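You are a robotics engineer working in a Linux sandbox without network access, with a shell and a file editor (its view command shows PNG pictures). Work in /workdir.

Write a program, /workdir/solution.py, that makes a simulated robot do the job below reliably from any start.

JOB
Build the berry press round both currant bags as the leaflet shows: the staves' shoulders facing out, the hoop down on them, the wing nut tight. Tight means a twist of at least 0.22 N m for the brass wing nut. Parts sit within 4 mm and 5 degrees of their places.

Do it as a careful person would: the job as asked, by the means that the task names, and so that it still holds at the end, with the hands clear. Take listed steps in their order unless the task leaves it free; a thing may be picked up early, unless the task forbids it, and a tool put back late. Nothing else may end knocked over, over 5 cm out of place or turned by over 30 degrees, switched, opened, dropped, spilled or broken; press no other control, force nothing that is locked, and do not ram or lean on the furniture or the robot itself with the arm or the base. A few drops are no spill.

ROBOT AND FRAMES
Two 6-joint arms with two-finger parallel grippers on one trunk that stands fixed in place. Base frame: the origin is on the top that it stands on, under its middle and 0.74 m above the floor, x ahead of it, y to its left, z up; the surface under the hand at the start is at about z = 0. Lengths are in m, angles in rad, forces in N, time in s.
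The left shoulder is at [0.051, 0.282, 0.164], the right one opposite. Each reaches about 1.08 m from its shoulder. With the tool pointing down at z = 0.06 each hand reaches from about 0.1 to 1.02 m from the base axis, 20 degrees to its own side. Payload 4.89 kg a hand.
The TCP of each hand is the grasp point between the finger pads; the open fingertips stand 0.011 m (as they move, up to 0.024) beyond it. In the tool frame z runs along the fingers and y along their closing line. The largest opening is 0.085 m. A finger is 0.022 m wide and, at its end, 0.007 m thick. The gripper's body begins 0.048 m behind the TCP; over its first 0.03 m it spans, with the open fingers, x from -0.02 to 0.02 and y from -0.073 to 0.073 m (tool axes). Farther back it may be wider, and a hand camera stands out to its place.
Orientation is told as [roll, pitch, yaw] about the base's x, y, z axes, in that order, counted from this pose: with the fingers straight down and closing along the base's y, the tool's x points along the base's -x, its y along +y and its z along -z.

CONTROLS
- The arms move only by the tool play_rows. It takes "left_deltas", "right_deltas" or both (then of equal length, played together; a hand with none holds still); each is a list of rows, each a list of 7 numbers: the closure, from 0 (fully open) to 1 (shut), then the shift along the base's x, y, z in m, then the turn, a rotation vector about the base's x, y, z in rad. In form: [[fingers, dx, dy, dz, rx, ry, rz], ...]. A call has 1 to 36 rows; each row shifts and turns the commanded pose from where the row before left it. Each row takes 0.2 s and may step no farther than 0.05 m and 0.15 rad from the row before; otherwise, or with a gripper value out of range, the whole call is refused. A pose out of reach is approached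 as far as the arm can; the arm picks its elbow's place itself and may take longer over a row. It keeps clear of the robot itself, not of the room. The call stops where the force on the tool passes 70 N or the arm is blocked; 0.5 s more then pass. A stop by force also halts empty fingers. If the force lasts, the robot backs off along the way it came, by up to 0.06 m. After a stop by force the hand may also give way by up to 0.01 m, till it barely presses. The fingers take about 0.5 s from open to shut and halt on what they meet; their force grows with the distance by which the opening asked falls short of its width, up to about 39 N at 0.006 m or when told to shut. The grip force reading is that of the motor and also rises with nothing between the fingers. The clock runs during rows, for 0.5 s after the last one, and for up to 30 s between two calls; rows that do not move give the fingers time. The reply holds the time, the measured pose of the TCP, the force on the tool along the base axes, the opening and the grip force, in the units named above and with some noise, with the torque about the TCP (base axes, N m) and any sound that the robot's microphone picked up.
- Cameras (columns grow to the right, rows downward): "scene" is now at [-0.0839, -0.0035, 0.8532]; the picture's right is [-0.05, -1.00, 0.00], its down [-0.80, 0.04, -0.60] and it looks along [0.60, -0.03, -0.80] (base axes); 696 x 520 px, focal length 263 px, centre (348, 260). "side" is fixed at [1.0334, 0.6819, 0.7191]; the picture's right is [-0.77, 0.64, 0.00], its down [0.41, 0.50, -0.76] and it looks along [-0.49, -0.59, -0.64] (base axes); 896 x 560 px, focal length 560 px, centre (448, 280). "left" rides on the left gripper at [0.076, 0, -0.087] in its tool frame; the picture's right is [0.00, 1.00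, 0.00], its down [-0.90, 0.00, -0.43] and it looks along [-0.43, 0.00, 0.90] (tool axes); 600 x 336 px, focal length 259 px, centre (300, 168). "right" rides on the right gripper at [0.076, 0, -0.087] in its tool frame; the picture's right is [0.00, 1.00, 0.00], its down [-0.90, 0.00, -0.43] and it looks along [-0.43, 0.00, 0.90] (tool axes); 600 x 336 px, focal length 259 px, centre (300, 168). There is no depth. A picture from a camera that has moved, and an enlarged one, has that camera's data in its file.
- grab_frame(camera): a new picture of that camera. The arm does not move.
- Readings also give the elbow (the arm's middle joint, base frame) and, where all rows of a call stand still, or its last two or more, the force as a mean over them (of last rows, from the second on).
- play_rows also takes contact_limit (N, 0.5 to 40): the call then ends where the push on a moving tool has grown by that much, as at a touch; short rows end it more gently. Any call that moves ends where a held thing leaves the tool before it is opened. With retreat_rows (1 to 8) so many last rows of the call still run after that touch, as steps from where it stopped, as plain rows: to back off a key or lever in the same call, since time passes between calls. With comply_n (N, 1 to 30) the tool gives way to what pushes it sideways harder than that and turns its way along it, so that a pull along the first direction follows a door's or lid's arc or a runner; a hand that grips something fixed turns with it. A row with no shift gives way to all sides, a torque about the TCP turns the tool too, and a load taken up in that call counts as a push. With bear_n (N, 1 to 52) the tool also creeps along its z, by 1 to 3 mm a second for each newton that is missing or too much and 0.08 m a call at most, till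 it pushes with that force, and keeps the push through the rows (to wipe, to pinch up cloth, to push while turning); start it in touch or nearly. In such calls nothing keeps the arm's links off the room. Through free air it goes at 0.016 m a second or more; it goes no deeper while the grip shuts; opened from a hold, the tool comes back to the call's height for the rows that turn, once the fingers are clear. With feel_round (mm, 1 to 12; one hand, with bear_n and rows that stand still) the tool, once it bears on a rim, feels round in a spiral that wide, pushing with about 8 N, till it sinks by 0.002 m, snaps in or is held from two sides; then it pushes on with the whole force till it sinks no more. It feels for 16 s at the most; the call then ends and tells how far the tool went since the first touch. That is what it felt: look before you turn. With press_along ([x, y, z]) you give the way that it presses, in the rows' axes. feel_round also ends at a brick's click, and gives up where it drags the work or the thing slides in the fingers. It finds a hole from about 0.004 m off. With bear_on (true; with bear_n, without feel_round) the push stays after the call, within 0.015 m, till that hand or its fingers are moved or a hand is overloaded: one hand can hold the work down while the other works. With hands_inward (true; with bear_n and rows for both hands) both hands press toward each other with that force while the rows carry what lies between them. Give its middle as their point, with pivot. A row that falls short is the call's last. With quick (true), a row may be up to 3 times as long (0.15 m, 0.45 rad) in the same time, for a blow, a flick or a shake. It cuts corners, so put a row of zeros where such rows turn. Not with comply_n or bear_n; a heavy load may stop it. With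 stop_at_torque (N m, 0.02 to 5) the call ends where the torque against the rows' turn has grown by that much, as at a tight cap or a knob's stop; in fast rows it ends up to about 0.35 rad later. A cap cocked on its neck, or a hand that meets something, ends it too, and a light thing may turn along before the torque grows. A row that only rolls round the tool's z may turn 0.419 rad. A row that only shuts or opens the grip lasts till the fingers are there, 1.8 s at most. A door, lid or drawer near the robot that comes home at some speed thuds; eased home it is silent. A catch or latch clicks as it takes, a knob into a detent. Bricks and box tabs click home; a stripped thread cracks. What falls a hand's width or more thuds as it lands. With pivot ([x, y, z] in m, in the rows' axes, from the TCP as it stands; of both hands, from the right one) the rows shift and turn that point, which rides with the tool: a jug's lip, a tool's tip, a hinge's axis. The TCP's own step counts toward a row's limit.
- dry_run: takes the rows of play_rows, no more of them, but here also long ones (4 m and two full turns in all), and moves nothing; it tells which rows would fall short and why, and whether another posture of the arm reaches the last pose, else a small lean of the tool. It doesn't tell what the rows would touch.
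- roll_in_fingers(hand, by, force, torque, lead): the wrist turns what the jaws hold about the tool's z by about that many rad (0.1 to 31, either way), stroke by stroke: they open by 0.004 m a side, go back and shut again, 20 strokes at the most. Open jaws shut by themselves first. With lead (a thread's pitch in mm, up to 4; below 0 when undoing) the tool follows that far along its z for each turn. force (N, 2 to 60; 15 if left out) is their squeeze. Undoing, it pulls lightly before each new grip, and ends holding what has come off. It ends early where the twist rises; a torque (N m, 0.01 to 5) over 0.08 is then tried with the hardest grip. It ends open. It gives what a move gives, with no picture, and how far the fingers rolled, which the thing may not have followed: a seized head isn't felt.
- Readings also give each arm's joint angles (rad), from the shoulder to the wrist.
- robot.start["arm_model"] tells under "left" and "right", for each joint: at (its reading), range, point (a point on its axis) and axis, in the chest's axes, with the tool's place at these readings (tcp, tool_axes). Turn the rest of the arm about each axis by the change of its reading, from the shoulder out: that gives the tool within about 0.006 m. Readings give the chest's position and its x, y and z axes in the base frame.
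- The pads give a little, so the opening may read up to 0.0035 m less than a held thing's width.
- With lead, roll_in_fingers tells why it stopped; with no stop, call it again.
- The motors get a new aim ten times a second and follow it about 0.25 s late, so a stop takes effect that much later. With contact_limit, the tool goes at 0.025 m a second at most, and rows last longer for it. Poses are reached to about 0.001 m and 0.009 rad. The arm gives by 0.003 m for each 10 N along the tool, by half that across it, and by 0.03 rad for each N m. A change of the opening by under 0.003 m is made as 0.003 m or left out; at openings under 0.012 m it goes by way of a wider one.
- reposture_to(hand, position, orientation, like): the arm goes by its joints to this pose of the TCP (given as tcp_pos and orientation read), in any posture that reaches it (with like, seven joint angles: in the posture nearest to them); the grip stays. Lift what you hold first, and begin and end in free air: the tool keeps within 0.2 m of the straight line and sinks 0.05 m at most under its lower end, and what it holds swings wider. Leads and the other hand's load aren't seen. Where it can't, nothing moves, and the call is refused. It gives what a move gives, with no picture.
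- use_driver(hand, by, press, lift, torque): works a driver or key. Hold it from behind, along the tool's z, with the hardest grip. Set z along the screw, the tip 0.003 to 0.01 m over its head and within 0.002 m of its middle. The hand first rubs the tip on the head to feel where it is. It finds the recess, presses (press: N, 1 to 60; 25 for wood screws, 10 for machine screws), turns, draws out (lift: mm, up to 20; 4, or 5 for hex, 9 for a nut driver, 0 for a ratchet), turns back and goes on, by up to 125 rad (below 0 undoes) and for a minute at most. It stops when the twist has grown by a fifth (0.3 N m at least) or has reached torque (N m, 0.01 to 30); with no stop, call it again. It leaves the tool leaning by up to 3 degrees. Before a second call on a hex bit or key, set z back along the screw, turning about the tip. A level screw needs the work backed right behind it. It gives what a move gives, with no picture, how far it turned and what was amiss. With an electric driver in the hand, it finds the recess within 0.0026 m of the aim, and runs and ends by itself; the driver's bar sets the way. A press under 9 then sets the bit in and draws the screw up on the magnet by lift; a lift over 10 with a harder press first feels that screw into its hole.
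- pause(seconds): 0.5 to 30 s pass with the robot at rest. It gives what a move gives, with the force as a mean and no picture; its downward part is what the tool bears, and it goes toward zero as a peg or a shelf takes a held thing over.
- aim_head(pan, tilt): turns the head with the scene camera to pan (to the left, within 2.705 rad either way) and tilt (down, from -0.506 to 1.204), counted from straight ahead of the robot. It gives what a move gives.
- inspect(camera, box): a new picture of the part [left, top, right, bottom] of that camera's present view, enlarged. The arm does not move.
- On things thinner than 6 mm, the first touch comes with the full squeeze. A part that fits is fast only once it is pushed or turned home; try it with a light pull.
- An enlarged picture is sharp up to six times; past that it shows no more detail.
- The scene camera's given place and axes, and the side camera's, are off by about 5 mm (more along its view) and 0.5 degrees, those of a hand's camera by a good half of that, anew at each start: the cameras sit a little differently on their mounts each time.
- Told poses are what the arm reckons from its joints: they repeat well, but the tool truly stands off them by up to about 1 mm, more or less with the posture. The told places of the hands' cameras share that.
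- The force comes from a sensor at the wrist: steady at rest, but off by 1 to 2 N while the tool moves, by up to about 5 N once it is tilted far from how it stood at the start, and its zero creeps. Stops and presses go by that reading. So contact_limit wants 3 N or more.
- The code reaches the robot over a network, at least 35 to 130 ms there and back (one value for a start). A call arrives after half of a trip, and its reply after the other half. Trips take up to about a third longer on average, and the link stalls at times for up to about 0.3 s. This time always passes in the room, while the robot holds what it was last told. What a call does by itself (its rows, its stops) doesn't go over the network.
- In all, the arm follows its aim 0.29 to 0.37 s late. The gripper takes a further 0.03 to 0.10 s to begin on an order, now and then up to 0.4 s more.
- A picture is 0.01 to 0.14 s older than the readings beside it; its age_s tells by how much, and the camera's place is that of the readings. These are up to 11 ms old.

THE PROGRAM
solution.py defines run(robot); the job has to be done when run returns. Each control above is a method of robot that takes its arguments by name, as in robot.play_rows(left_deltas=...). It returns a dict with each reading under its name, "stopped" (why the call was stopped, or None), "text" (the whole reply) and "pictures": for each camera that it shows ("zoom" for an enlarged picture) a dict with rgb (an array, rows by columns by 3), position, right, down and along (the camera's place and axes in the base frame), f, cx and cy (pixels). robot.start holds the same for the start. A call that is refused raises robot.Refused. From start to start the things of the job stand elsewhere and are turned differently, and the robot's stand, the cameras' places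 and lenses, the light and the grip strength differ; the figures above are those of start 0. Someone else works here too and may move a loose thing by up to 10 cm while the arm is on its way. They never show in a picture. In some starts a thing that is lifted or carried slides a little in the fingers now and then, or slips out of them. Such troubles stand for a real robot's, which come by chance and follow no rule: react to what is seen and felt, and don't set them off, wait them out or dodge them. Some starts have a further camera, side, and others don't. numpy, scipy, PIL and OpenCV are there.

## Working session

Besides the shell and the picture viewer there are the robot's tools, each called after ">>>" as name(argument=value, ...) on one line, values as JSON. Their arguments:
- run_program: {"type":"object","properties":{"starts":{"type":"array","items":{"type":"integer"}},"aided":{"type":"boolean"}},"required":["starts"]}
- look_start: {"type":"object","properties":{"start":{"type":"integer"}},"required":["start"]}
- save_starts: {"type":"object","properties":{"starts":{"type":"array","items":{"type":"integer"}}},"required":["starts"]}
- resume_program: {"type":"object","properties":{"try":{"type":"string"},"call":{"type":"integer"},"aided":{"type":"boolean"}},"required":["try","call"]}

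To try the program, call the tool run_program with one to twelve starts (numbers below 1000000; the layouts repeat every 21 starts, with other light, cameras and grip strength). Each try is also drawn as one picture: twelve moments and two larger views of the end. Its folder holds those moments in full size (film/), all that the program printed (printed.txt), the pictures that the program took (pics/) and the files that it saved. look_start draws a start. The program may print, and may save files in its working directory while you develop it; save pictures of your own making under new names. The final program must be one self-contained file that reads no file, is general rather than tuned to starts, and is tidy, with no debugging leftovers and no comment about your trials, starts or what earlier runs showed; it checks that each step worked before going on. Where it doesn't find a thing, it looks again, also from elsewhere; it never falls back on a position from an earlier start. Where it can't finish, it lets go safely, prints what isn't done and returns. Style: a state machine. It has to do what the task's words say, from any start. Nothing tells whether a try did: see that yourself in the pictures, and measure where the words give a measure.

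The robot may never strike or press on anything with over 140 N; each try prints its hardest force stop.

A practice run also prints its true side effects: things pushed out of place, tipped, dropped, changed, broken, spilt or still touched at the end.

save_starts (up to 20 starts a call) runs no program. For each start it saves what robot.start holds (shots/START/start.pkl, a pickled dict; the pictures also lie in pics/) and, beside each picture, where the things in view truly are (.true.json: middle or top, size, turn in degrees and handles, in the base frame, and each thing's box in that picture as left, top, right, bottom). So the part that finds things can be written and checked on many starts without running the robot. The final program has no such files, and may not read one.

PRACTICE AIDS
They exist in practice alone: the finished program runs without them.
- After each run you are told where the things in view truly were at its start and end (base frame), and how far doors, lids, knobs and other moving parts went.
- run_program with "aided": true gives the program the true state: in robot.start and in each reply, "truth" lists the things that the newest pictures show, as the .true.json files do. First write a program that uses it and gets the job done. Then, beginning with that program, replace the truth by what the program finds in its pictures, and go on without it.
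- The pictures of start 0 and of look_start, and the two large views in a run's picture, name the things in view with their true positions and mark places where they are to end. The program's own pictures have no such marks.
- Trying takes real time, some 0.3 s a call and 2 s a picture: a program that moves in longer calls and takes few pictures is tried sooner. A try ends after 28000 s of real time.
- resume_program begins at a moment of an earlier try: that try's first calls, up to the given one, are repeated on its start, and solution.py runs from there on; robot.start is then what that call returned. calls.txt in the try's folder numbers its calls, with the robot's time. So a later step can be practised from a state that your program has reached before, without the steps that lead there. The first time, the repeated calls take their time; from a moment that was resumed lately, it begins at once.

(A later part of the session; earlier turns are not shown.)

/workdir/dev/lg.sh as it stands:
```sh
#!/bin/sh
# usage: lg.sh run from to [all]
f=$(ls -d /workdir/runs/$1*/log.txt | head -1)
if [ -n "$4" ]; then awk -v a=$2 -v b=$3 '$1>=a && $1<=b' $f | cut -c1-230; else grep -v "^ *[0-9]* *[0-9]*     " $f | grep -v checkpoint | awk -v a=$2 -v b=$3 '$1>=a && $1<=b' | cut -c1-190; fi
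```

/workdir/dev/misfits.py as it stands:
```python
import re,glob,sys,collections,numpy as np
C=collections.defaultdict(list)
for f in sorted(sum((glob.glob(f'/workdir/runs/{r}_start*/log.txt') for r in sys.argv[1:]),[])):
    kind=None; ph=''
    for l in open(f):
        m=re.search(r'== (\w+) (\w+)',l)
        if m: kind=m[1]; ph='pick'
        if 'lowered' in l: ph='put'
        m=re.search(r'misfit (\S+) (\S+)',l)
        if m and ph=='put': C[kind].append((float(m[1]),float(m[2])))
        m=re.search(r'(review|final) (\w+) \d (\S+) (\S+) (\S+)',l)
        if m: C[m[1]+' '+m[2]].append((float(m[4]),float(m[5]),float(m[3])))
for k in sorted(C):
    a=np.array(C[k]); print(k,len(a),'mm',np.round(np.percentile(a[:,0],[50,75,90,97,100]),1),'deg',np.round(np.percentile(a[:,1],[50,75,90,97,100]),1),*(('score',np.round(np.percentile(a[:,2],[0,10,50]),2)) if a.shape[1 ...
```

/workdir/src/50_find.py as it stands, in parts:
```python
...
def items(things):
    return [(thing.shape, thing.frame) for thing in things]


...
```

```bash
cd /workdir && dev/lg.sh 038_start84 410 424 all; dev/lg.sh 038_start84 424 490;  R=runs/038_start84; ls $R/o04[1-7]*.jpg | tr '\n' ' '; python dev/misfits.py 038 2>&1 | tail -20
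```

```text
 410   639     left 4 {} at [462.6 79.4 168.1] roll 2.01 F [-0.4 0.9 0.9] T [-0.09 -0.06 -0.01] w 24.5 None
 411   639     left 6 {} at [423.1 76.6 193.4] roll 2.05 F [-0.6 0.5 0.2] T [-0.04 -0.07 -0.01] w 24.5 None
 412   640   base 0.768 [0.065 0.134 -0.004] -0.0196
 413   641   seen 0.832 newest 0.801 [-0.435 0.223 -0.181] 0.225 tilt 0.163 z 104.6
 413   641   misfit 0.299 0.212
 413   641 checkpoint  13
 413   644 == board 1 left [0.609 0.233 0.022] merit 0.413 16 3 give 0 t 801.3
 414   646     left 3 {} at [423.2 76.6 193.3] roll 2.05 F [-0.9 0.6 -0.1] T [-0.06 -0.11 0] w 30.2 None
 415   649     left 30 {} at [653.6 211.5 149.8] roll -1.21 F [0.9 1.3 -1.8] T [-0.01 0.15 0.03] w 30.2 None
 416   649   seen 0.801 newest 0.801 [0.341 0.333 0.078] 0.679 tilt 0.445 z 8.19
 417   650     left 6 {} at [603.4 211.4 83.1] roll -1.19 F [1.4 1.1 -1.6] T [0.03 0.21 0.05] w 30.2 None
 418   651     left 4 {'contact_limit': 8} at [603.4 211.4 80] roll -1.18 F [2.2 0.6 -1.4] T [0.05 0.31 0.13] w 30.2 None
 419   652   seen 0.841 newest 0.861 [-0.188 -0.125 -0.071] 0.25 tilt 0.269 z 8.28
 420   652     left 4 {} at [605.3 210.8 78.8] roll -1.19 F [1.7 0.9 -1.6] T [0.02 0.25 0.08] w 30.2 None
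 421   654     left 8 {'contact_limit': 6} at [604.6 211.8 50] roll -1.19 F [1.9 1.1 -0.8] T [-0.06 0.27 0.1] w 30.2 None
 422   654     left 3 {} at [604.6 211.9 50] roll -1.19 F [2.1 1.5 -0.8] T [-0.12 0.29 0.12] w 0 None
 422   654 !! Setback the fingers did not close on the board
 423   655     left 3 {} at [604.6 211.9 50] roll -1.19 F [1.8 1.6 -0.7] T [-0.13 0.25 0.09] w 7.9 None
 424   656     left 8 {'contact_limit': 15} at [604.5 211.8 90.2] roll -1.19 F [1.6 1.2 -1.4] T [-0.05 0.24 0.07] w 7.9 None
 425   657 leaflet 0.746 [0.284 -0.009] -3.57
 451   675   base 0.698 [-0.043 0.363 -0.168] -0.00374
 457   682   base 0.698 [0.012 -0.118 -0.025] 0.0798
 457   682   audit hoop 0 0.656 0.445 0.272 True
 457   682   audit board 0 0.36 0.583 0.207 False
 457   682   audit board 1 0.399 1.86 1.39 False
 457   686   again nut 0.734
 457   686   again board 0.146
 457   686   again board 0.818
 457   686   again block 0.737
 457   686   again block 0.785
 457   689 stock left missing {}
 457   693 == board 1 left [0.569 0.226 0.022] merit 0.417 16 3 give 0 t 855.5
 460   703   seen 0.785 newest 0.785 [0.097 0.052 0.157] 0.596 tilt 0.287 z 8.22
 463   705   seen 0.84 newest 0.877 [-0.094 0.114 0.043] 0.0882 tilt 0.336 z 8.22
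 466   708   gripped 0 32.9 [1.1 1.2 0]
 469   713   in hand 0.87 0.829 [0.095 0.087 -0.089] [-0.488 0.166 0.104] 14
 470   714   base 0.751 [-0.106 -0.447 0.16] -0.159
 473   724   lowered [-0.2 0.2 0.9] [1 0 -0.3] [-0.02 0.18 0.01] True
 479   729   base 0.74 [-0.005 0.083 0.102] 0.128
 480   729   seen 0.888 newest 0.833 [-0.297 -0.014 0.67] 0.356 tilt 0.354 z 100.5
 480   729   misfit 0.713 0.391
 480   732 == board 0 left [0.653 0.365 0.021] merit 0.351 16 3 give 0 t 906.2
 483   736   seen 0.846 newest 0.846 [-0.008 0.126 0.003] 0.25 tilt 10.8 z 0.243
 486   739   seen 0.866 newest 0.847 [-0.057 -0.043 0.111] 0.125 tilt 10.8 z 0.454
 489   742   gripped 0 32.6 [1 0.3 0.7]
runs/038_start84/o0412_base.jpg runs/038_start84/o0413_put.jpg runs/038_start84/o0419_approach.jpg runs/038_start84/o0457_review.jpg runs/038_start84/o0457_stock.jpg runs/038_start84/o0463_approach.jpg runs/038_start84/o0469_held.jpg runs/038_start84/o0470_base.jpg runs/038_start84/o0479_base.jpg bag 14 mm [1.4 1.5 1.7 1.7 1.7] deg [0.4 0.5 0.6 0.9 1. ]
block 14 mm [0.6 1.  1.2 1.2 1.3] deg [0.3 0.6 0.8 0.9 0.9]
board 14 mm [0.9 1.2 1.5 1.6 1.6] deg [0.4 0.4 0.6 0.8 0.9]
final block 14 mm [0.8 1.1 1.3 1.4 1.4] deg [0.7 0.9 1.  1.2 1.4] score [0.57 0.67 0.7 ]
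final board 14 mm [0.9 1.  1.3 1.6 1.7] deg [0.4 0.5 0.6 0.8 0.9] score [0.62 0.63 0.68]
final hoop 7 mm [1.  1.1 1.1 1.1 1.1] deg [0.5 0.5 0.6 0.8 0.8] score [0.59 0.62 0.67]
final plate 7 mm [0.6 0.8 0.9 0.9 0.9] deg [0.7 0.8 1.1 1.2 1.3] score [0.72 0.73 0.75]
hoop 7 mm [0.8 1.  1.3 1.4 1.5] deg [0.3 0.5 0.6 0.7 0.7]
plate 7 mm [0.6 0.7 1.  1.1 1.1] deg [0.4 0.4 0.5 0.6 0.7]
stave 70 mm [0.7 0.9 1.1 1.6 1.7] deg [0.3 0.5 0.6 0.8 1.2]
```

```bash
cd /workdir && python - <<'EOF'
import glob,re,collections,numpy as np
D=collections.defaultdict(list)
for f in sorted(glob.glob('runs/03[34578]_start*/log.txt')):
    for l in open(f):
        m=re.search(r'audit (\w+) (\d) (\S+) (\S+) (\S+) (True|False)',l)
        if m: D[m[1],m[6]].append((float(m[3]),float(m[4]),float(m[5]),f[5:-8],l.split()[0]))
for k,v in sorted(D.items()):
    v.sort()
    print(k,len(v),(v[:3] if k[1]=='True' else v[-5:]))
EOF
```

```text
('bag', 'True') 46 [(0.557, 1.85, 0.179, '038_start82', '148'), (0.567, 1.48, 0.66, '037_start76', '149'), (0.569, 1.21, 0.304, '035_start63', '147')]
('block', 'False') 45 [(0.277, 0.723, 1.1, '037_start73', '509'), (0.279, 0.762, 1.03, '037_start73', '509'), (0.283, 0.464, 0.258, '037_start76', '598'), (0.286, 1.84, 0.182, '035_start63', '463'), (0.296, 0.888, 0.84, '037_start72', '555')]
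('block', 'True') 45 [(0.499, 1.28, 0.409, '038_start81', '541'), (0.526, 0.436, 0.188, '037_start73', '562'), (0.538, 2.19, 0.639, '035_start61', '586')]
('board', 'False') 15 [(0.37, 1.58, 0.328, '037_start65', '1197'), (0.37, 2.03, 0.965, '037_start65', '761'), (0.379, 1.16, 0.417, '037_start75', '602'), (0.399, 1.86, 1.39, '038_start84', '457'), (0.434, 2.08, 0.27, '035_start57', '470')]
('board', 'True') 55 [(0.619, 1.51, 0.259, '038_start81', '488'), (0.638, 1.52, 0.572, '037_start65', '665'), (0.642, 2.27, 1.68, '035_start64', '778')]
('hoop', 'False') 21 [(0.31, 0.759, 0.885, '038_start81', '410'), (0.311, 0.423, 0.0662, '037_start76', '518'), (0.318, 4.35, 0.743, '035_start57', '383'), (0.321, 1.4, 0.568, '035_start61', '451'), (0.329, 0.524, 0.308, '037_start73', '431')]
('hoop', 'True') 2 [(0.572, 1.26, 0.699, '037_start65', '605'), (0.656, 0.445, 0.272, '038_start84', '457')]
('plate', 'False') 22 [(0.301, 0.735, 0.0143, '037_start76', '654'), (0.302, 0.346, 0.425, '035_start61', '586'), (0.303, 3.03, 0.13, '037_start72', '609'), (0.308, 2.88, 0.0176, '037_start75', '721'), (0.321, 0.387, 0.856, '037_start73', '562')]
('stave', 'False') 264 [(0.359, 3.17, 0.406, '035_start61', '147'), (0.363, 2.37, 0.529, '038_start79', '289'), (0.37, 3.54, 0.522, '038_start80', '582'), (0.372, 3.0, 0.297, '038_start80', '514'), (0.377, 3.43, 0.464, '038_start84', '149')]
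('stave', 'True') 296 [(0.587, 0.517, 0.139, '035_start63', '386'), (0.595, 0.235, 0.683, '038_start82', '590'), (0.608, 0.493, 0.419, '038_start82', '590')]
```

>>> run_program(starts=[85,86,87,88,89,90,91])

```text
start 85: the program ran to its end; ended at 1399 s after 725 calls; force stops 0; side effects: none; picture: runs/039_start85/film.png
truly, at the start (base frame, m): red press base middle [0.451, -0.058, 0.099], turned 89.0 degrees; oak press stave middle [0.526, -0.476, 0.056], turned -51.0 degrees; oak press stave middle [0.641, -0.378, 0.056], turned -16.0 degrees; oak press stave middle [0.402, -0.355, 0.056], turned -180.0 degrees; oak press stave middle [0.402, -0.299, 0.056], turned -180.0 degrees; oak press stave middle [0.342, -0.315, 0.048], turned 109.0 degrees; oak press stave middle [0.6, -0.581, 0.009], turned 59.0 degrees; oak press stave middle [0.641, -0.447, 0.056], turned -120.0 degrees; oak press stave middle [0.467, -0.355, 0.056], turned 0.0 degrees; oak press stave middle [0.467, -0.299, 0.056], turned 0.0 degrees; oak press stave middle [0.345, -0.222, 0.048], turned 97.0 degrees; muslin currant bag middle [0.663, -0.198, 0.039], turned -5.0 degrees; half-round press board middle [0.595, 0.391, 0.022], turned -168.0 degrees; dark press block middle [0.467, 0.384, 0.02], turned 87.0 degrees; muslin currant bag middle [0.513, -0.333, 0.043], turned -87.0 degrees; half-round press board middle [0.648, 0.128, 0.021], turned 111.0 degrees
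truly, at the end (base frame, m): red press base middle [0.451, -0.058, 0.099], turned 89.0 degrees; oak press stave middle [0.401, -0.112, 0.078], turned -126.0 degrees; oak press stave middle [0.504, -0.08, 0.078], turned -18.0 degrees; oak press stave middle [0.378, -0.078, 0.078], turned -163.0 degrees; oak press stave middle [0.505, -0.038, 0.078], turned 18.0 degrees; oak press stave middle [0.378, -0.037, 0.078], turned 161.0 degrees; oak press stave middle [0.441, -0.125, 0.078], turned -91.0 degrees; oak press stave middle [0.48, -0.113, 0.078], turned -55.0 degrees; oak press stave middle [0.481, -0.004, 0.078], turned 53.0 degrees; oak press stave middle [0.403, -0.003, 0.078], turned 126.0 degrees; oak press stave middle [0.442, 0.009, 0.078], turned 89.0 degrees; muslin currant bag middle [0.411, -0.059, 0.065], turned 87.0 degrees; half-round press board middle [0.473, -0.058, 0.114], turned -91.0 degrees; dark press block middle [0.441, -0.082, 0.14], turned -90.0 degrees; muslin currant bag middle [0.472, -0.06, 0.065], turned -91.0 degrees; half-round press board middle [0.409, -0.058, 0.114], turned 90.0 degrees
  final hoop 0 0.646 0.999 0.317
  final board 0 0.659 0.768 0.772
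  final board 1 0.608 0.329 0.715
  final block 0 0.653 0.423 0.418
  final block 1 0.716 0.11 0.791
  final plate 0 0.725 0.566 0.796
The press is built and its nut is tight.

start 86: the program ran to its end; ended at 1530 s after 766 calls; force stops 0; side effects: none; picture: runs/039_start86/film.png
truly, at the start (base frame, m): red press base middle [0.509, 0.033, 0.099], turned 85.0 degrees; oak press stave middle [0.32, -0.366, 0.009], turned -7.0 degrees; oak press stave middle [0.528, -0.277, 0.056], turned -179.0 degrees; oak press stave middle [0.403, -0.251, 0.056], turned -180.0 degrees; oak press stave middle [0.329, -0.142, 0.015], turned 96.0 degrees; oak press stave middle [0.403, -0.139, 0.056], turned -180.0 degrees; oak press stave middle [0.529, -0.455, 0.009], turned 98.0 degrees; oak press stave middle [0.617, -0.147, 0.056], turned -19.0 degrees; oak press stave middle [0.346, -0.231, 0.048], turned -94.0 degrees; oak press stave middle [0.468, -0.195, 0.056], turned 0.0 degrees; oak press stave middle [0.468, -0.139, 0.056], turned 0.0 degrees; muslin currant bag middle [0.547, -0.181, 0.043], turned 90.0 degrees; half-round press board middle [0.623, 0.506, 0.019], turned 41.0 degrees; dark press block middle [0.43, 0.51, 0.018], turned 50.0 degrees; muslin currant bag middle [0.574, -0.346, 0.043], turned 9.0 degrees; half-round press board middle [0.662, 0.226, 0.02], turned -164.0 degrees
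truly, at the end (base frame, m): red press base middle [0.509, 0.033, 0.099], turned 85.0 degrees; oak press stave middle [0.494, -0.033, 0.078], turned -95.0 degrees; oak press stave middle [0.434, 0.018, 0.078], turned -166.0 degrees; oak press stave middle [0.564, 0.049, 0.078], turned 13.0 degrees; oak press stave middle [0.534, -0.023, 0.078], turned -60.0 degrees; oak press stave middle [0.543, 0.084, 0.078], turned 50.0 degrees; oak press stave middle [0.455, -0.017, 0.078], turned -130.0 degrees; oak press stave middle [0.464, 0.091, 0.078], turned 121.0 degrees; oak press stave middle [0.561, 0.008, 0.078], turned -23.0 degrees; oak press stave middle [0.437, 0.059, 0.078], turned 158.0 degrees; oak press stave middle [0.504, 0.1, 0.078], turned 85.0 degrees; muslin currant bag middle [0.469, 0.035, 0.065], turned 83.0 degrees; half-round press board middle [0.467, 0.035, 0.114], turned 86.0 degrees; dark press block middle [0.502, 0.058, 0.14], turned -95.0 degrees; muslin currant bag middle [0.528, 0.029, 0.065], turned -95.0 degrees; half-round press board middle [0.532, 0.03, 0.114], turned -95.0 degrees
!! Setback the board is not where it was
  final hoop 0 0.745 0.71 0.225
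  final board 0 0.754 1.1 0.349
  final board 1 0.656 1.69 0.391
  final block 0 0.702 1.37 0.418
  final block 1 0.708 1.72 0.702
  final plate 0 0.724 1.05 0.771
The press is built and its nut is tight.

start 87: the program ran to its end; ended at 1418 s after 727 calls; force stops 0; side effects: none; picture: runs/039_start87/film.png
truly, at the start (base frame, m): red press base middle [0.487, 0.082, 0.099], turned 93.0 degrees; oak press stave middle [0.305, -0.315, 0.009], turned -91.0 degrees; oak press stave middle [0.597, -0.07, 0.056], turned 24.0 degrees; oak press stave middle [0.402, -0.205, 0.056], turned 180.0 degrees; oak press stave middle [0.362, -0.091, 0.048], turned 170.0 degrees; oak press stave middle [0.3, -0.184, 0.009], turned 1.0 degrees; oak press stave middle [0.499, -0.253, 0.056], turned -79.0 degrees; oak press stave middle [0.607, -0.3, 0.056], turned -105.0 degrees; oak press stave middle [0.467, -0.205, 0.056], turned 0.0 degrees; oak press stave middle [0.402, -0.101, 0.056], turned 2.0 degrees; oak press stave middle [0.35, -0.229, 0.048], turned -21.0 degrees; muslin currant bag middle [0.556, -0.156, 0.043], turned -91.0 degrees; half-round press board middle [0.637, 0.556, 0.022], turned 48.0 degrees; dark press block middle [0.465, 0.561, 0.018], turned -53.0 degrees; muslin currant bag middle [0.55, -0.275, 0.043], turned -90.0 degrees; half-round press board middle [0.623, 0.323, 0.022], turned -85.0 degrees
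truly, at the end (base frame, m): red press base middle [0.487, 0.082, 0.099], turned 93.0 degrees; oak press stave middle [0.48, 0.015, 0.078], turned -87.0 degrees; oak press stave middle [0.475, 0.148, 0.078], turned 93.0 degrees; oak press stave middle [0.413, 0.099, 0.078], turned 165.0 degrees; oak press stave middle [0.436, 0.134, 0.078], turned 129.0 degrees; oak press stave middle [0.441, 0.026, 0.078], turned -123.0 degrees; oak press stave middle [0.542, 0.064, 0.078], turned -16.0 degrees; oak press stave middle [0.519, 0.03, 0.078], turned -52.0 degrees; oak press stave middle [0.54, 0.105, 0.078], turned 21.0 degrees; oak press stave middle [0.514, 0.138, 0.078], turned 56.0 degrees; oak press stave middle [0.415, 0.058, 0.078], turned -159.0 degrees; muslin currant bag middle [0.507, 0.084, 0.065], turned -87.0 degrees; half-round press board middle [0.511, 0.083, 0.114], turned -88.0 degrees; dark press block middle [0.476, 0.107, 0.14], turned 93.0 degrees; muslin currant bag middle [0.448, 0.081, 0.065], turned 93.0 degrees; half-round press board middle [0.444, 0.08, 0.114], turned 93.0 degrees
  final hoop 0 0.691 1.49 0.6
  final board 0 0.682 1.97 0.508
  final board 1 0.637 1.41 0.293
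  final block 0 0.654 0.663 1.09
  final block 1 0.715 0.948 1.25
  final plate 0 0.738 0.759 0.563
The press is built and its nut is tight.

start 88: the program ran to its end; ended at 1582 s after 828 calls; force stops 0; side effects: none; picture: runs/039_start88/film.png
truly, at the start (base frame, m): red press base middle [0.465, -0.021, 0.099], turned 85.0 degrees; oak press stave middle [0.629, -0.22, 0.056], turned 130.0 degrees; oak press stave middle [0.558, -0.445, 0.056], turned 156.0 degrees; oak press stave middle [0.402, -0.305, 0.056], turned 180.0 degrees; oak press stave middle [0.31, -0.244, 0.009], turned -5.0 degrees; oak press stave middle [0.344, -0.317, 0.048], turned -92.0 degrees; oak press stave middle [0.503, -0.378, 0.056], turned -1.0 degrees; oak press stave middle [0.454, -0.513, 0.015], turned -9.0 degrees; oak press stave middle [0.467, -0.305, 0.056], turned 0.0 degrees; oak press stave middle [0.467, -0.249, 0.056], turned 0.0 degrees; oak press stave middle [0.467, -0.193, 0.056], turned 0.0 degrees; muslin currant bag middle [0.546, -0.235, 0.043], turned 90.0 degrees; half-round press board middle [0.578, 0.434, 0.022], turned -85.0 degrees; dark press block middle [0.447, 0.43, 0.02], turned 116.0 degrees; muslin currant bag middle [0.614, -0.389, 0.043], turned -2.0 degrees; half-round press board middle [0.648, 0.187, 0.021], turned 78.0 degrees
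truly, at the end (base frame, m): red press base middle [0.465, -0.021, 0.099], turned 85.0 degrees; oak press stave middle [0.393, 0.006, 0.078], turned 157.0 degrees; oak press stave middle [0.489, -0.077, 0.078], turned -60.0 degrees; oak press stave middle [0.39, -0.035, 0.078], turned -166.0 degrees; oak press stave middle [0.517, -0.046, 0.078], turned -23.0 degrees; oak press stave middle [0.52, -0.004, 0.078], turned 13.0 degrees; oak press stave middle [0.411, -0.07, 0.078], turned -131.0 degrees; oak press stave middle [0.449, -0.086, 0.078], turned -95.0 degrees; oak press stave middle [0.499, 0.031, 0.078], turned 49.0 degrees; oak press stave middle [0.42, 0.038, 0.078], turned 121.0 degrees; oak press stave middle [0.461, 0.047, 0.078], turned 85.0 degrees; muslin currant bag middle [0.424, -0.015, 0.065], turned 84.0 degrees; half-round press board middle [0.424, -0.017, 0.114], turned 85.0 degrees; dark press block middle [0.457, 0.005, 0.14], turned -95.0 degrees; muslin currant bag middle [0.484, -0.023, 0.065], turned -95.0 degrees; half-round press board middle [0.487, -0.022, 0.114], turned -95.0 degrees
!! Setback the right arm did not arrive: stopped in row 12 (right hand): the held thing left the tool; the commanded pose is now the measured one
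!! Setback the stave did not come up
  final hoop 0 0.75 0.646 0.209
  final board 0 0.725 1.14 0.453
  final board 1 0.725 0.967 0.379
  final block 0 0.688 1.05 0.512
  final block 1 0.717 0.584 0.485
  final plate 0 0.792 0.509 0.664
The press is built and its nut is tight.

start 89: the program ran to its end; ended at 1257 s after 663 calls; force stops 0; side effects: none; picture: runs/039_start89/film.png
truly, at the start (base frame, m): red press base middle [0.464, 0.081, 0.099], turned 92.0 degrees; oak press stave middle [0.503, -0.418, 0.015], turned -21.0 degrees; oak press stave middle [0.402, -0.261, 0.056], turned -180.0 degrees; oak press stave middle [0.342, -0.083, 0.048], turned 132.0 degrees; oak press stave middle [0.326, -0.221, 0.009], turned -39.0 degrees; oak press stave middle [0.343, -0.137, 0.048], turned 31.0 degrees; oak press stave middle [0.437, -0.336, 0.056], turned 0.0 degrees; oak press stave middle [0.502, -0.191, 0.056], turned 3.0 degrees; oak press stave middle [0.467, -0.205, 0.056], turned 0.0 degrees; oak press stave middle [0.467, -0.149, 0.056], turned 0.0 degrees; oak press stave middle [0.467, -0.093, 0.056], turned 0.0 degrees; muslin currant bag middle [0.552, -0.1, 0.043], turned -178.0 degrees; half-round press board middle [0.634, 0.547, 0.022], turned -34.0 degrees; dark press block middle [0.409, 0.568, 0.016], turned -90.0 degrees; muslin currant bag middle [0.645, -0.313, 0.043], turned 0.0 degrees; half-round press board middle [0.649, 0.304, 0.02], turned -11.0 degrees
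truly, at the end (base frame, m): red press base middle [0.464, 0.081, 0.099], turned 92.0 degrees; oak press stave middle [0.417, 0.025, 0.078], turned -124.0 degrees; oak press stave middle [0.391, 0.058, 0.078], turned -160.0 degrees; oak press stave middle [0.492, 0.135, 0.078], turned 55.0 degrees; oak press stave middle [0.456, 0.013, 0.078], turned -89.0 degrees; oak press stave middle [0.517, 0.103, 0.078], turned 20.0 degrees; oak press stave middle [0.495, 0.027, 0.078], turned -53.0 degrees; oak press stave middle [0.39, 0.099, 0.078], turned 164.0 degrees; oak press stave middle [0.518, 0.061, 0.078], turned -16.0 degrees; oak press stave middle [0.413, 0.134, 0.078], turned 128.0 degrees; oak press stave middle [0.452, 0.148, 0.078], turned 92.0 degrees; muslin currant bag middle [0.484, 0.083, 0.065], turned -87.0 degrees; half-round press board middle [0.422, 0.08, 0.114], turned 91.0 degrees; dark press block middle [0.454, 0.105, 0.14], turned -89.0 degrees; muslin currant bag middle [0.423, 0.079, 0.065], turned 91.0 degrees; half-round press board middle [0.488, 0.08, 0.114], turned -89.0 degrees
  final hoop 0 0.744 0.636 0.407
  final board 0 0.74 0.472 0.302
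  final board 1 0.727 2.08 0.49
  final block 0 0.697 1.11 0.428
  final block 1 0.726 0.837 0.676
  final plate 0 0.793 0.723 0.627
The press is built and its nut is tight.

start 90: the program ran to its end; ended at 1406 s after 694 calls; force stops 0; side effects: none; picture: runs/039_start90/film.png
truly, at the start (base frame, m): red press base middle [0.472, -0.1, 0.099], turned 90.0 degrees; oak press stave middle [0.444, -0.62, 0.009], turned 90.0 degrees; oak press stave middle [0.432, -0.539, 0.056], turned -41.0 degrees; oak press stave middle [0.346, -0.42, 0.048], turned -53.0 degrees; oak press stave middle [0.348, -0.361, 0.048], turned 101.0 degrees; oak press stave middle [0.402, -0.293, 0.056], turned -180.0 degrees; oak press stave middle [0.533, -0.475, 0.056], turned 134.0 degrees; oak press stave middle [0.529, -0.397, 0.056], turned 116.0 degrees; oak press stave middle [0.467, -0.405, 0.056], turned 0.0 degrees; oak press stave middle [0.467, -0.349, 0.056], turned 0.0 degrees; oak press stave middle [0.346, -0.27, 0.048], turned 133.0 degrees; muslin currant bag middle [0.572, -0.261, 0.043], turned -19.0 degrees; half-round press board middle [0.615, 0.333, 0.022], turned 15.0 degrees; dark press block middle [0.439, 0.361, 0.018], turned 40.0 degrees; muslin currant bag middle [0.57, -0.565, 0.041], turned 103.0 degrees; half-round press board middle [0.634, 0.064, 0.022], turned -83.0 degrees
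truly, at the end (base frame, m): red press base middle [0.472, -0.1, 0.099], turned 90.0 degrees; oak press stave middle [0.462, -0.167, 0.078], turned -90.0 degrees; oak press stave middle [0.422, -0.154, 0.078], turned -126.0 degrees; oak press stave middle [0.398, -0.121, 0.078], turned -162.0 degrees; oak press stave middle [0.526, -0.079, 0.078], turned 18.0 degrees; oak press stave middle [0.462, -0.033, 0.078], turned 90.0 degrees; oak press stave middle [0.501, -0.154, 0.078], turned -54.0 degrees; oak press stave middle [0.398, -0.079, 0.078], turned 163.0 degrees; oak press stave middle [0.526, -0.121, 0.078], turned -17.0 degrees; oak press stave middle [0.423, -0.046, 0.078], turned 126.0 degrees; oak press stave middle [0.501, -0.046, 0.078], turned 54.0 degrees; muslin currant bag middle [0.432, -0.101, 0.065], turned 90.0 degrees; half-round press board middle [0.43, -0.101, 0.114], turned 90.0 degrees; dark press block middle [0.462, -0.076, 0.14], turned 90.0 degrees; muslin currant bag middle [0.493, -0.1, 0.065], turned -89.0 degrees; half-round press board middle [0.495, -0.1, 0.114], turned -90.0 degrees
!! Setback the block is not where it was
  final hoop 0 0.713 0.793 0.44
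  final board 0 0.732 0.645 0.461
  final board 1 0.63 0.962 0.434
  final block 0 0.645 0.916 0.497
  final block 1 0.767 0.502 0.58
  final plate 0 0.776 1.33 0.78
The press is built and its nut is tight.

start 91: the program ran to its end; ended at 1306 s after 664 calls; force stops 0; side effects: none; picture: runs/039_start91/film.png
truly, at the start (base frame, m): red press base middle [0.466, 0.089, 0.099], turned 91.0 degrees; oak press stave middle [0.547, -0.279, 0.056], turned -83.0 degrees; oak press stave middle [0.607, -0.178, 0.056], turned 21.0 degrees; oak press stave middle [0.402, -0.205, 0.056], turned 180.0 degrees; oak press stave middle [0.354, -0.204, 0.048], turned 144.0 degrees; oak press stave middle [0.402, -0.093, 0.056], turned 180.0 degrees; oak press stave middle [0.513, -0.082, 0.056], turned 166.0 degrees; oak press stave middle [0.457, -0.408, 0.015], turned -1.0 degrees; oak press stave middle [0.467, -0.205, 0.056], turned 0.0 degrees; oak press stave middle [0.467, -0.149, 0.056], turned 0.0 degrees; oak press stave middle [0.467, -0.093, 0.056], turned 0.0 degrees; muslin currant bag middle [0.539, -0.197, 0.043], turned -93.0 degrees; half-round press board middle [0.577, 0.571, 0.019], turned -6.0 degrees; dark press block middle [0.419, 0.537, 0.02], turned -96.0 degrees; muslin currant bag middle [0.67, -0.311, 0.039], turned -115.0 degrees; half-round press board middle [0.649, 0.341, 0.019], turned -100.0 degrees
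truly, at the end (base frame, m): red press base middle [0.466, 0.089, 0.099], turned 91.0 degrees; oak press stave middle [0.457, 0.022, 0.078], turned -90.0 degrees; oak press stave middle [0.52, 0.069, 0.078], turned -17.0 degrees; oak press stave middle [0.393, 0.068, 0.078], turned -162.0 degrees; oak press stave middle [0.418, 0.035, 0.078], turned -125.0 degrees; oak press stave middle [0.495, 0.144, 0.078], turned 55.0 degrees; oak press stave middle [0.456, 0.156, 0.078], turned 91.0 degrees; oak press stave middle [0.496, 0.036, 0.078], turned -54.0 degrees; oak press stave middle [0.52, 0.11, 0.078], turned 19.0 degrees; oak press stave middle [0.392, 0.109, 0.078], turned 163.0 degrees; oak press stave middle [0.416, 0.143, 0.078], turned 127.0 degrees; muslin currant bag middle [0.486, 0.088, 0.065], turned -88.0 degrees; half-round press board middle [0.424, 0.087, 0.114], turned 91.0 degrees; dark press block middle [0.456, 0.114, 0.14], turned -89.0 degrees; muslin currant bag middle [0.425, 0.088, 0.065], turned 90.0 degrees; half-round press board middle [0.489, 0.089, 0.114], turned -89.0 degrees
  final hoop 0 0.769 0.604 0.462
  final board 0 0.737 1.87 0.288
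  final board 1 0.702 0.913 0.232
  final block 0 0.705 1.16 0.0845
  final block 1 0.762 0.219 1
  final plate 0 0.767 0.957 1.12
The press is built and its nut is tight.
```

```bash
cd /workdir; cat src/30_fit.py src/45_room.py
```

```text
# ---------------------------------------------------------------- pictures and edge fits

CONTRAST = np.vstack([np.full(3, 1 / 3), np.sqrt(2) * (np.eye(3) - 1 / 3)]).astype(np.float32)


class View:
    """A picture with its camera's place. `hand` lists the (shape, pose) of the fingers in it."""

    def __init__(self, picture, mount=np.eye(4), hand=()):
        self.rgb = np.ascontiguousarray(picture["rgb"])
        axes = np.column_stack([picture["right"], picture["down"], picture["along"]])
        self.told = pose(picture["position"], Rotation.from_matrix(axes).as_matrix())
        self.camera = self.told @ mount
        self.f = picture["f"]
        self.centre = np.array([picture["cx"], picture["cy"]]) - 0.5
        self.size = np.array(self.rgb.shape[1::-1])
        self.hand = list(hand)
        self._blurred, self._responses = {}, {}

    @property
    def eye(self):
        return self.camera[:3, 3]

    def local(self, points):
        return (points - self.eye) @ self.camera[:3, :3]

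    def project(self, points):
        local = self.local(points)
        return self.centre + self.f * local[..., :2] / np.maximum(local[..., 2:], 1e-3)

    def rays(self, pixels):
        flat = (np.asarray(pixels, float) - self.centre) / self.f
        return np.concatenate([flat, np.ones_like(flat[..., :1])], -1) @ self.camera[:3, :3].T

    def on_level(self, pixels, z):
        rays = self.rays(pixels)
        return self.eye + rays * ((z - self.eye[2]) / np.minimum(rays[..., 2:], -1e-6))

    def holds(self, pixels, border=0):
        return ((pixels >= border) & (pixels <= self.size - 1 - border)).all(-1)

    def tones(self, step):
        """The picture on a scale that gives dark and bright edges like weight."""
        if step not in self._blurred:
            image = np.log(self.rgb.astype(np.float32) + 40)
            self._blurred[step] = cv2.GaussianBlur(image, (0, 0), 0.7 * step)
        return self._blurred[step]

    def responses(self, spread):
        """For eight edge directions: how well an edge near each pixel runs that way (0 to 255)."""
        if spread not in self._responses:
            step = 1 if spread < 4 else 2
            slopes = [cv2.Sobel(self.tones(step), cv2.CV_32F, *order, scale=step / 8) for order in ((1, 0), (0, 1))]
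            across, down = (cv2.transform(slope, CONTRAST) for slope in slopes)
            xx, xy, yy = (np.einsum("ijk,ijk->ij", a, b) for a, b in ((across, across), (across, down), (down, down)))
            along = [np.sqrt(np.abs(xx * c * c + xy * (2 * c * s) + yy * s * s)) for c, s in circle(1, 16)[:8].tolist()]
            disc = cv2.getStructuringElement(cv2.MORPH_ELLIPSE, (2 * spread + 1,) * 2)
            clear = [np.maximum(along[k] - 1.5 * along[k - 4], 0) for k in range(8)]
            self._responses[spread] = np.stack([cv2.dilate((255 * c / (c + 0.02)).astype(np.uint8), disc) for c in clear])
        return self._responses[spread]

    def unhidden(self, points, others=()):
        free = np.ones(len(points), bool)
        rays = unit(points - self.eye)
        for shape, frame in (*self.hand, *others):
            middle = carry(frame, shape.middle) - self.eye
            near = np.flatnonzero(free & (middle @ middle - (rays @ middle) ** 2 < shape.radius ** 2))
            if len(near):
                back = inverse(frame)
                free[near] = ~shape.hides(carry(back, self.eye), carry(back, points[near] - 1.5 * MM * rays[near]))
        return free


def sample(image, pixels):
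    pixels = pixels.astype(np.float32)
    return cv2.remap(image, pixels[..., 0], pixels[..., 1], cv2.INTER_LINEAR, borderMode=cv2.BORDER_REPLICATE)


class Edges:
    """The edge points of a posed shape in one view, each matched to a step in the picture."""

    FULL = 0.035

    def __init__(self, view, shape, frame, others=()):
        index = shape.seen_from(carry(inverse(frame), view.eye))
        points = carry(frame, shape.points[index])
        keep = view.holds(view.project(points), 3)
        keep[keep] = view.unhidden(points[keep], others)
        self.view, self.index, self.own = view, index[keep], shape.points[index[keep]]
        self.tangents = shape.tangents[self.index]

    def _project(self, frame):
        points = carry(frame, self.own)
        pixels = self.view.project(points)
        along = self.view.project(points + MM * self.tangents @ frame[:3, :3].T) - pixels
        self.scale = self.view.local(points)[:, 2] / self.view.f
        self.share = np.clip(np.linalg.norm(along, axis=1) * self.scale / MM, 0, 1)
        self.normal = unit(along)[:, ::-1] * [1, -1]
        return points, pixels, unit(along)

    def sweep(self, frame, shifts, slack, most=120):
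        """The summed edge response for each of many shifts of the pose, and the most it could be."""
        points = self._project(frame)[0]
        every = len(points) // most + 1
        maps = self.view.responses(int(np.clip(round(slack / np.median(self.scale)), 0, 6)))
        way = np.round(heading(self.normal[::every].T) * 8 / np.pi).astype(int) % 8
        pixels = np.clip(self.view.project(points[::every] + shifts[:, None]) + 0.5, 0, self.view.size - 1).astype(int)
        share = self.share[::every] * every
        return maps[way, pixels[..., 1], pixels[..., 0]] @ share / 255, share.sum()

    def match(self, frame, reach):
        """Looks for each point's step within `reach` (m) across its edge."""
        view, (_, pixels, along) = self.view, self._project(frame)
        span = max(reach / np.median(self.scale), 1.5)
        step = 1 if span < 12 else 2 if span < 24 else 3
        offsets = step * np.arange(-int(span / step) - 3, int(span / step) + 4)
        line = pixels[:, None] + offsets[:, None] * self.normal[:, None]
        profile = sum(sample(view.tones(step), line + k * step * along[:, None]) for k in (-1.5, 0, 1.5)) / 3
        slope = np.linalg.norm((profile[:, 2:] - profile[:, :-2]) @ CONTRAST.T, axis=2) / 2
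        before, peak, after = slope[:, :-2], slope[:, 1:-1], slope[:, 2:]
        worth = (peak >= before) * (peak > after) * peak / (peak + self.FULL)
        worth *= np.exp(-0.7 * (offsets[2:-2] / span) ** 2)
        best = np.arange(len(pixels)), worth.argmax(1)
        between = (before[best] - after[best]) / np.minimum(2 * (before[best] - 2 * peak[best] + after[best]), -1e-9)
        self.found = pixels + (offsets[2:-2][best[1]] + step * np.clip(between, -0.5, 0.5))[:, None] * self.normal
        self.strength = np.clip(peak[best] / self.FULL, 0, 1) * (worth[best] > 0)

    def misses(self, frame):
        """How far each point lies from its step (m), and how that changes as the point moves."""
        view, points = self.view, carry(frame, self.own)
        local = view.local(points)
        miss = ((view.project(points) - self.found) * self.normal).sum(1) * self.scale
        inward = -(self.normal * local[:, :2]).sum(1) / local[:, 2]
        return points, miss, np.column_stack([self.normal, inward]) @ view.camera[:3, :3].T

    def weights(self, miss, reach):
        limit = np.maximum(reach, 1.5 * self.scale)
        return self.share * self.strength ** 2 * np.clip(1 - (miss / limit) ** 2, 0, 1) ** 2

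    def agreement(self, frame):
        miss = self.misses(frame)[1]
        return self.strength * np.exp(-0.5 * (miss / np.maximum(0.5 * MM, 0.8 * self.scale)) ** 2)


def nudged(frame, middle, step):
    """The pose after a small shift and a small turn about `middle`."""
    change = turn(step[3:])
    return pose(middle + step[:3] + change @ (frame[:3, 3] - middle), change @ frame[:3, :3])


def visible_edges(views, shape, frame, others):
    edges = [Edges(view, shape, frame, others) for view in views]
    return [each for each in edges if len(each.own) > 5]


def edge_score(views, shape, frame, others=()):
    """The share of the shape's visible edges that the pictures bear out."""
    edges = visible_edges(views, shape, frame, others)
    for each in edges:
        each.match(frame, 1.2 * MM)
    return sum(each.share @ each.agreement(frame) for each in edges) / (sum(each.share.sum() for each in edges) + 10)


def square_grid(reach, step, axes=np.eye(3)):
    ticks = step * np.arange(-round(reach / step), round(reach / step) + 1)
    return np.array(list(itertools.product(ticks, ticks))) @ axes[:, :2].T


def slide(views, shape, frame, shifts, slack, others=()):
    """Tries the pose at each shift. Gives the best one's score and pose."""
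    total, most = np.zeros(len(shifts)), 10.0
    for edges in visible_edges(views, shape, frame, others):
        response, share = edges.sweep(frame, shifts, slack)
        total, most = total + response, most + share
    return total.max() / most, shifted(frame, shifts[total.argmax()])


LOOSE = np.array([20 * MM] * 3 + [20 * DEG] * 3)
LEVEL = np.array([20 * MM, 20 * MM, 0.3 * MM, 20 * DEG, 20 * DEG, 20 * DEG])
FLAT = np.array([20 * MM, 20 * MM, 0.05 * MM, 0.05 * DEG, 0.05 * DEG, 20 * DEG])


def fit(views, shape, frame, others=(), reaches=(4, 2.5, 1.5, 1, 1), give=LOOSE, axes=np.eye(3)):
    """Draws the pose onto the pictures' edges. `give` tells how far it may stray, along `axes`."""
    start, start_middle = frame, carry(frame, shape.middle)
    prior = np.kron(np.eye(2), axes.T) / np.asarray(give)[:, None]
    looked_from, edges = None, []
    for reach in np.array(reaches) * MM:
        if looked_from is None or apart(frame, looked_from)[0] > 2 * MM or apart(frame, looked_from)[1] > 2 * DEG:
            looked_from, edges = frame, visible_edges(views, shape, frame, others)
        if not edges:
            break
        for each in edges:
            each.match(frame, reach)
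        for _ in range(2):
            middle = carry(frame, shape.middle)
            strayed = np.concatenate([middle - start_middle, turn_vector(frame[:3, :3] @ start[:3, :3].T)])
            normal, right = prior.T @ prior, -prior.T @ prior @ strayed
            for each in edges:
                points, miss, rate = each.misses(frame)
                rows = np.hstack([rate, np.cross(points - middle, rate)])
                weight = each.weights(miss, 1.3 * reach) / np.maximum(reach, each.scale) ** 2
                normal += rows.T @ (rows * weight[:, None])
                right -= rows.T @ (miss * weight)
            frame = nudged(frame, middle, np.linalg.solve(normal, right))
    return frame


def calibrate(views, shape, frame, others=()):
    """Fits the pose of a shape that stands level together with the error of the camera's mount."""
    prior = 1 / np.concatenate([FLAT, [3 * MM] * 3, [0.4 * DEG] * 3]) ** 2
    mount = np.eye(4)
    for view in views:
        view.camera = view.told
    for coarse, reach in ((18, 2), (6, 1.5), (0, 1.5), (0, 1), (0, 1)):
        edges = visible_edges(views, shape, frame, others)
        for each in edges:
            shifts = square_grid(coarse * MM, MM, each.view.camera[:3, :3])
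            each.match(slide([each.view], shape, frame, shifts, 0.7 * MM, others)[1] if coarse else frame, reach * MM)
        for _ in range(3):
            normal, right = np.diag(prior), np.zeros(12)
            right[6:] = -prior[6:] * np.concatenate([mount[:3, 3], turn_vector(mount[:3, :3])])
            for each in edges:
                points, miss, rate = each.misses(frame)
                own_rate = rate @ each.view.camera[:3, :3]
                rows = np.hstack([rate, np.cross(points - frame[:3, 3], rate),
                                  -own_rate, -np.cross(each.view.local(points), own_rate)])
                weight = each.weights(miss, 1.5 * (reach + coarse) * MM) / (2 * MM) ** 2
                normal += rows.T @ (rows * weight[:, None])
                right -= rows.T @ (miss * weight)
            step = np.linalg.solve(normal, right)
            frame = nudged(frame, frame[:3, 3], step[:6] * [1, 1, 0, 0, 0, 1])
            mount = mount @ pose(step[6:9], turn(step[9:]))
            for view in views:
                view.camera = view.told @ mount
    return frame, mount


# ---------------------------------------------------------------- what stands in the hand's way

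CORNER, CELLS = np.array([0.0, -0.85]), np.array([850, 1700])
MARGINS = np.array([1, 2, 3.5, 6, 10]) * MM
TRAVEL_MARGIN, TRAVEL_FLOOR, BOLD = 20 * MM, 120 * MM, 2 * MM


class Thing:
    """A shape at a known pose. `soft` tells how much more than others it may be brushed."""

    def __init__(self, shape, frame, soft=1):
        self.shape, self.frame, self.soft = shape, frame, soft
        self._drawn_at, self._patches = None, {}

    @property
    def middle(self):
        return carry(self.frame, self.shape.middle)

    def patches(self, margin):
        """The heights of its bodies, grown by the margin, each with its window in the height map."""
        if self._drawn_at is not self.frame:
            self._drawn_at, self._patches = self.frame, {}
        if margin not in self._patches:
            self._patches[margin] = [self._patch(solid, margin) for solid in self.shape.solids]
        return self._patches[margin]

    def _patch(self, solid, margin):
        corners = carry(self.frame, solid.corners)
        low, high = (np.clip((end[:2] - CORNER) / MM, 0, CELLS).astype(int)
                     for end in (corners.min(0) - margin, corners.max(0) + margin + MM))
        x, y = (CORNER[k] + MM * (np.arange(low[k], high[k], dtype=np.float32) + 0.5) for k in (0, 1))
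        top = np.full((len(x), len(y)), corners[:, 2].max() + margin, np.float32)
        bottom = np.full_like(top, -1)
        for nx, ny, nz, offset in solid.planes @ inverse(self.frame):
            height = (margin - offset - nx * x[:, None] - ny * y) / (nz if abs(nz) > 1e-6 else 1e-6)
            np.minimum(top, height, out=top) if nz > -1e-6 else np.maximum(bottom, height, out=bottom)
        return np.s_[low[0]:high[0], low[1]:high[1]], np.where(top >= bottom, top, 0)


class Ground:
    """The table and some things on it, as height maps. What is clear of them stays so on the way up.

    `give` takes that much off the things, for moves that go by touch where no way is quite clear.
    """

    def __init__(self, things, give=0.0):
        self.things, self.give, self._maps, self._tree = list(things), give, {}, None

    def heights(self, points, margin=0.0):
        if margin not in self._maps:
            heights = self._maps[margin] = np.full(CELLS, margin, np.float32)
            for thing in self.things:
                for window, patch in thing.patches(margin - self.give * thing.soft):
                    np.maximum(heights[window], patch, out=heights[window])
        cells = np.clip((points[..., :2] - CORNER) / MM, 0, CELLS - 1).astype(int)
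        return self._maps[margin][cells[..., 0], cells[..., 1]]

    def depth(self, points, margin):
        """How far each set of points would have to rise to keep the margin."""
        return (self.heights(points, margin) - points[..., 2]).max(-1)

    def clearance(self, points):
        """The widest of the standard margins that each set of points keeps, or 0."""
        kept, open_sets = np.zeros(len(points)), np.arange(len(points))
        for margin in MARGINS:
            open_sets = open_sets[self.depth(points[open_sets], margin) <= 0]
            kept[open_sets] = margin
        return kept

    def distance(self, points):
        if self._tree is None:
            self._tree = cKDTree(np.vstack([carry(thing.frame, thing.shape.skin) for thing in self.things]))
        return np.minimum(self._tree.query(points, distance_upper_bound=0.12)[0] + 3 * self.give, points[..., 2])


def spread(frames, points):
    """The points as each of the frames carries them."""
    return points @ frames[:, :3, :3].transpose(0, 2, 1) + frames[:, None, :3, 3]


def hand_points(width):
    return np.vstack([fingers(round(min(width, WIDEST) / MM)).skin, PALM.skin])


def arm_room(arm, frames, ground, other_tool, leeway=0.0):
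    """For each tool pose, the room left between the links and the things, the hand and the other arm; -1 out of reach."""
    reaches, balls = posture(arm.side, frames, leeway)
    things = ground.distance(balls[:, LINKS]) - BALLS[LINKS]
    own = np.linalg.norm(spread(frames, PALM.corners)[:, :, None] - balls[:, None, UPPER_ARM], axis=3) - BALLS[UPPER_ARM]
    other = np.linalg.norm(balls[:, :, None] - posture(-arm.side, other_tool[None])[1][0], axis=3) - BALLS[:, None] - BALLS
    room = np.min([things.min(1), own.min((1, 2)) - 0.02, other.min((1, 2)) - 0.02], axis=0)
    return np.where(reaches, room, -1)


def route(arm, ground, start, end, points):
    """Row by row from start to end: straight if that is clear, else up, across and down. None if no way is."""
    def at_least(frame, level):
        return shifted(frame, UP * max(level - frame[2, 3], 0))

    def lowest_level(stops):
        frames = np.array([frame for a, b in zip(stops, stops[1:]) for frame in glide(arm.side, a, b, 0.08, 0.4)])
        depth = ground.depth(spread(frames, points[::3]), TRAVEL_MARGIN)
        if np.linalg.norm((end - start)[:2, 3]) > 0.08:
            depth = np.maximum(depth, TRAVEL_FLOOR - spread(frames, points[::3])[..., 2].min(1))
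        return (frames[:, 2, 3] + depth)[depth > 0].max(initial=0)

    def clear(frames):
        room = arm_room(arm, np.array([start, *frames]), ground, arm.other.pose, LEEWAY)
        tight = np.minimum(np.maximum.accumulate(room), 0) - 4 * MM
        return room[-1] > -2 * MM and (room > tight).all() and (room[6:] > -1).all()

    middle = (start[:3, 3] + end[:3, 3]) / 2
    detours = [[]] + [[rolled(arm.side, np.array([x, y, middle[2]]), -UP, roll_of(arm.side, end))]
                      for y in (middle[1], start[1, 3], end[1, 3]) for x in (0.45, 0.55)]
    for extra, detour in itertools.product((0, 0.08, 0.16), detours):
        level = lowest_level([start, *detour, end])
        if extra:
            level = max(level, min(start[2, 3], end[2, 3])) + extra
        stops = [start, *(at_least(frame, level) for frame in (start, *detour, end)), end]
        legs = [glide(arm.side, a, b) for a, b in zip(stops, stops[1:]) if sum(apart(a, b)) > 1e-5]
        frames = [frame for leg in legs for frame in leg] + [end, end]
        if clear(frames):
            return frames
    return None
```

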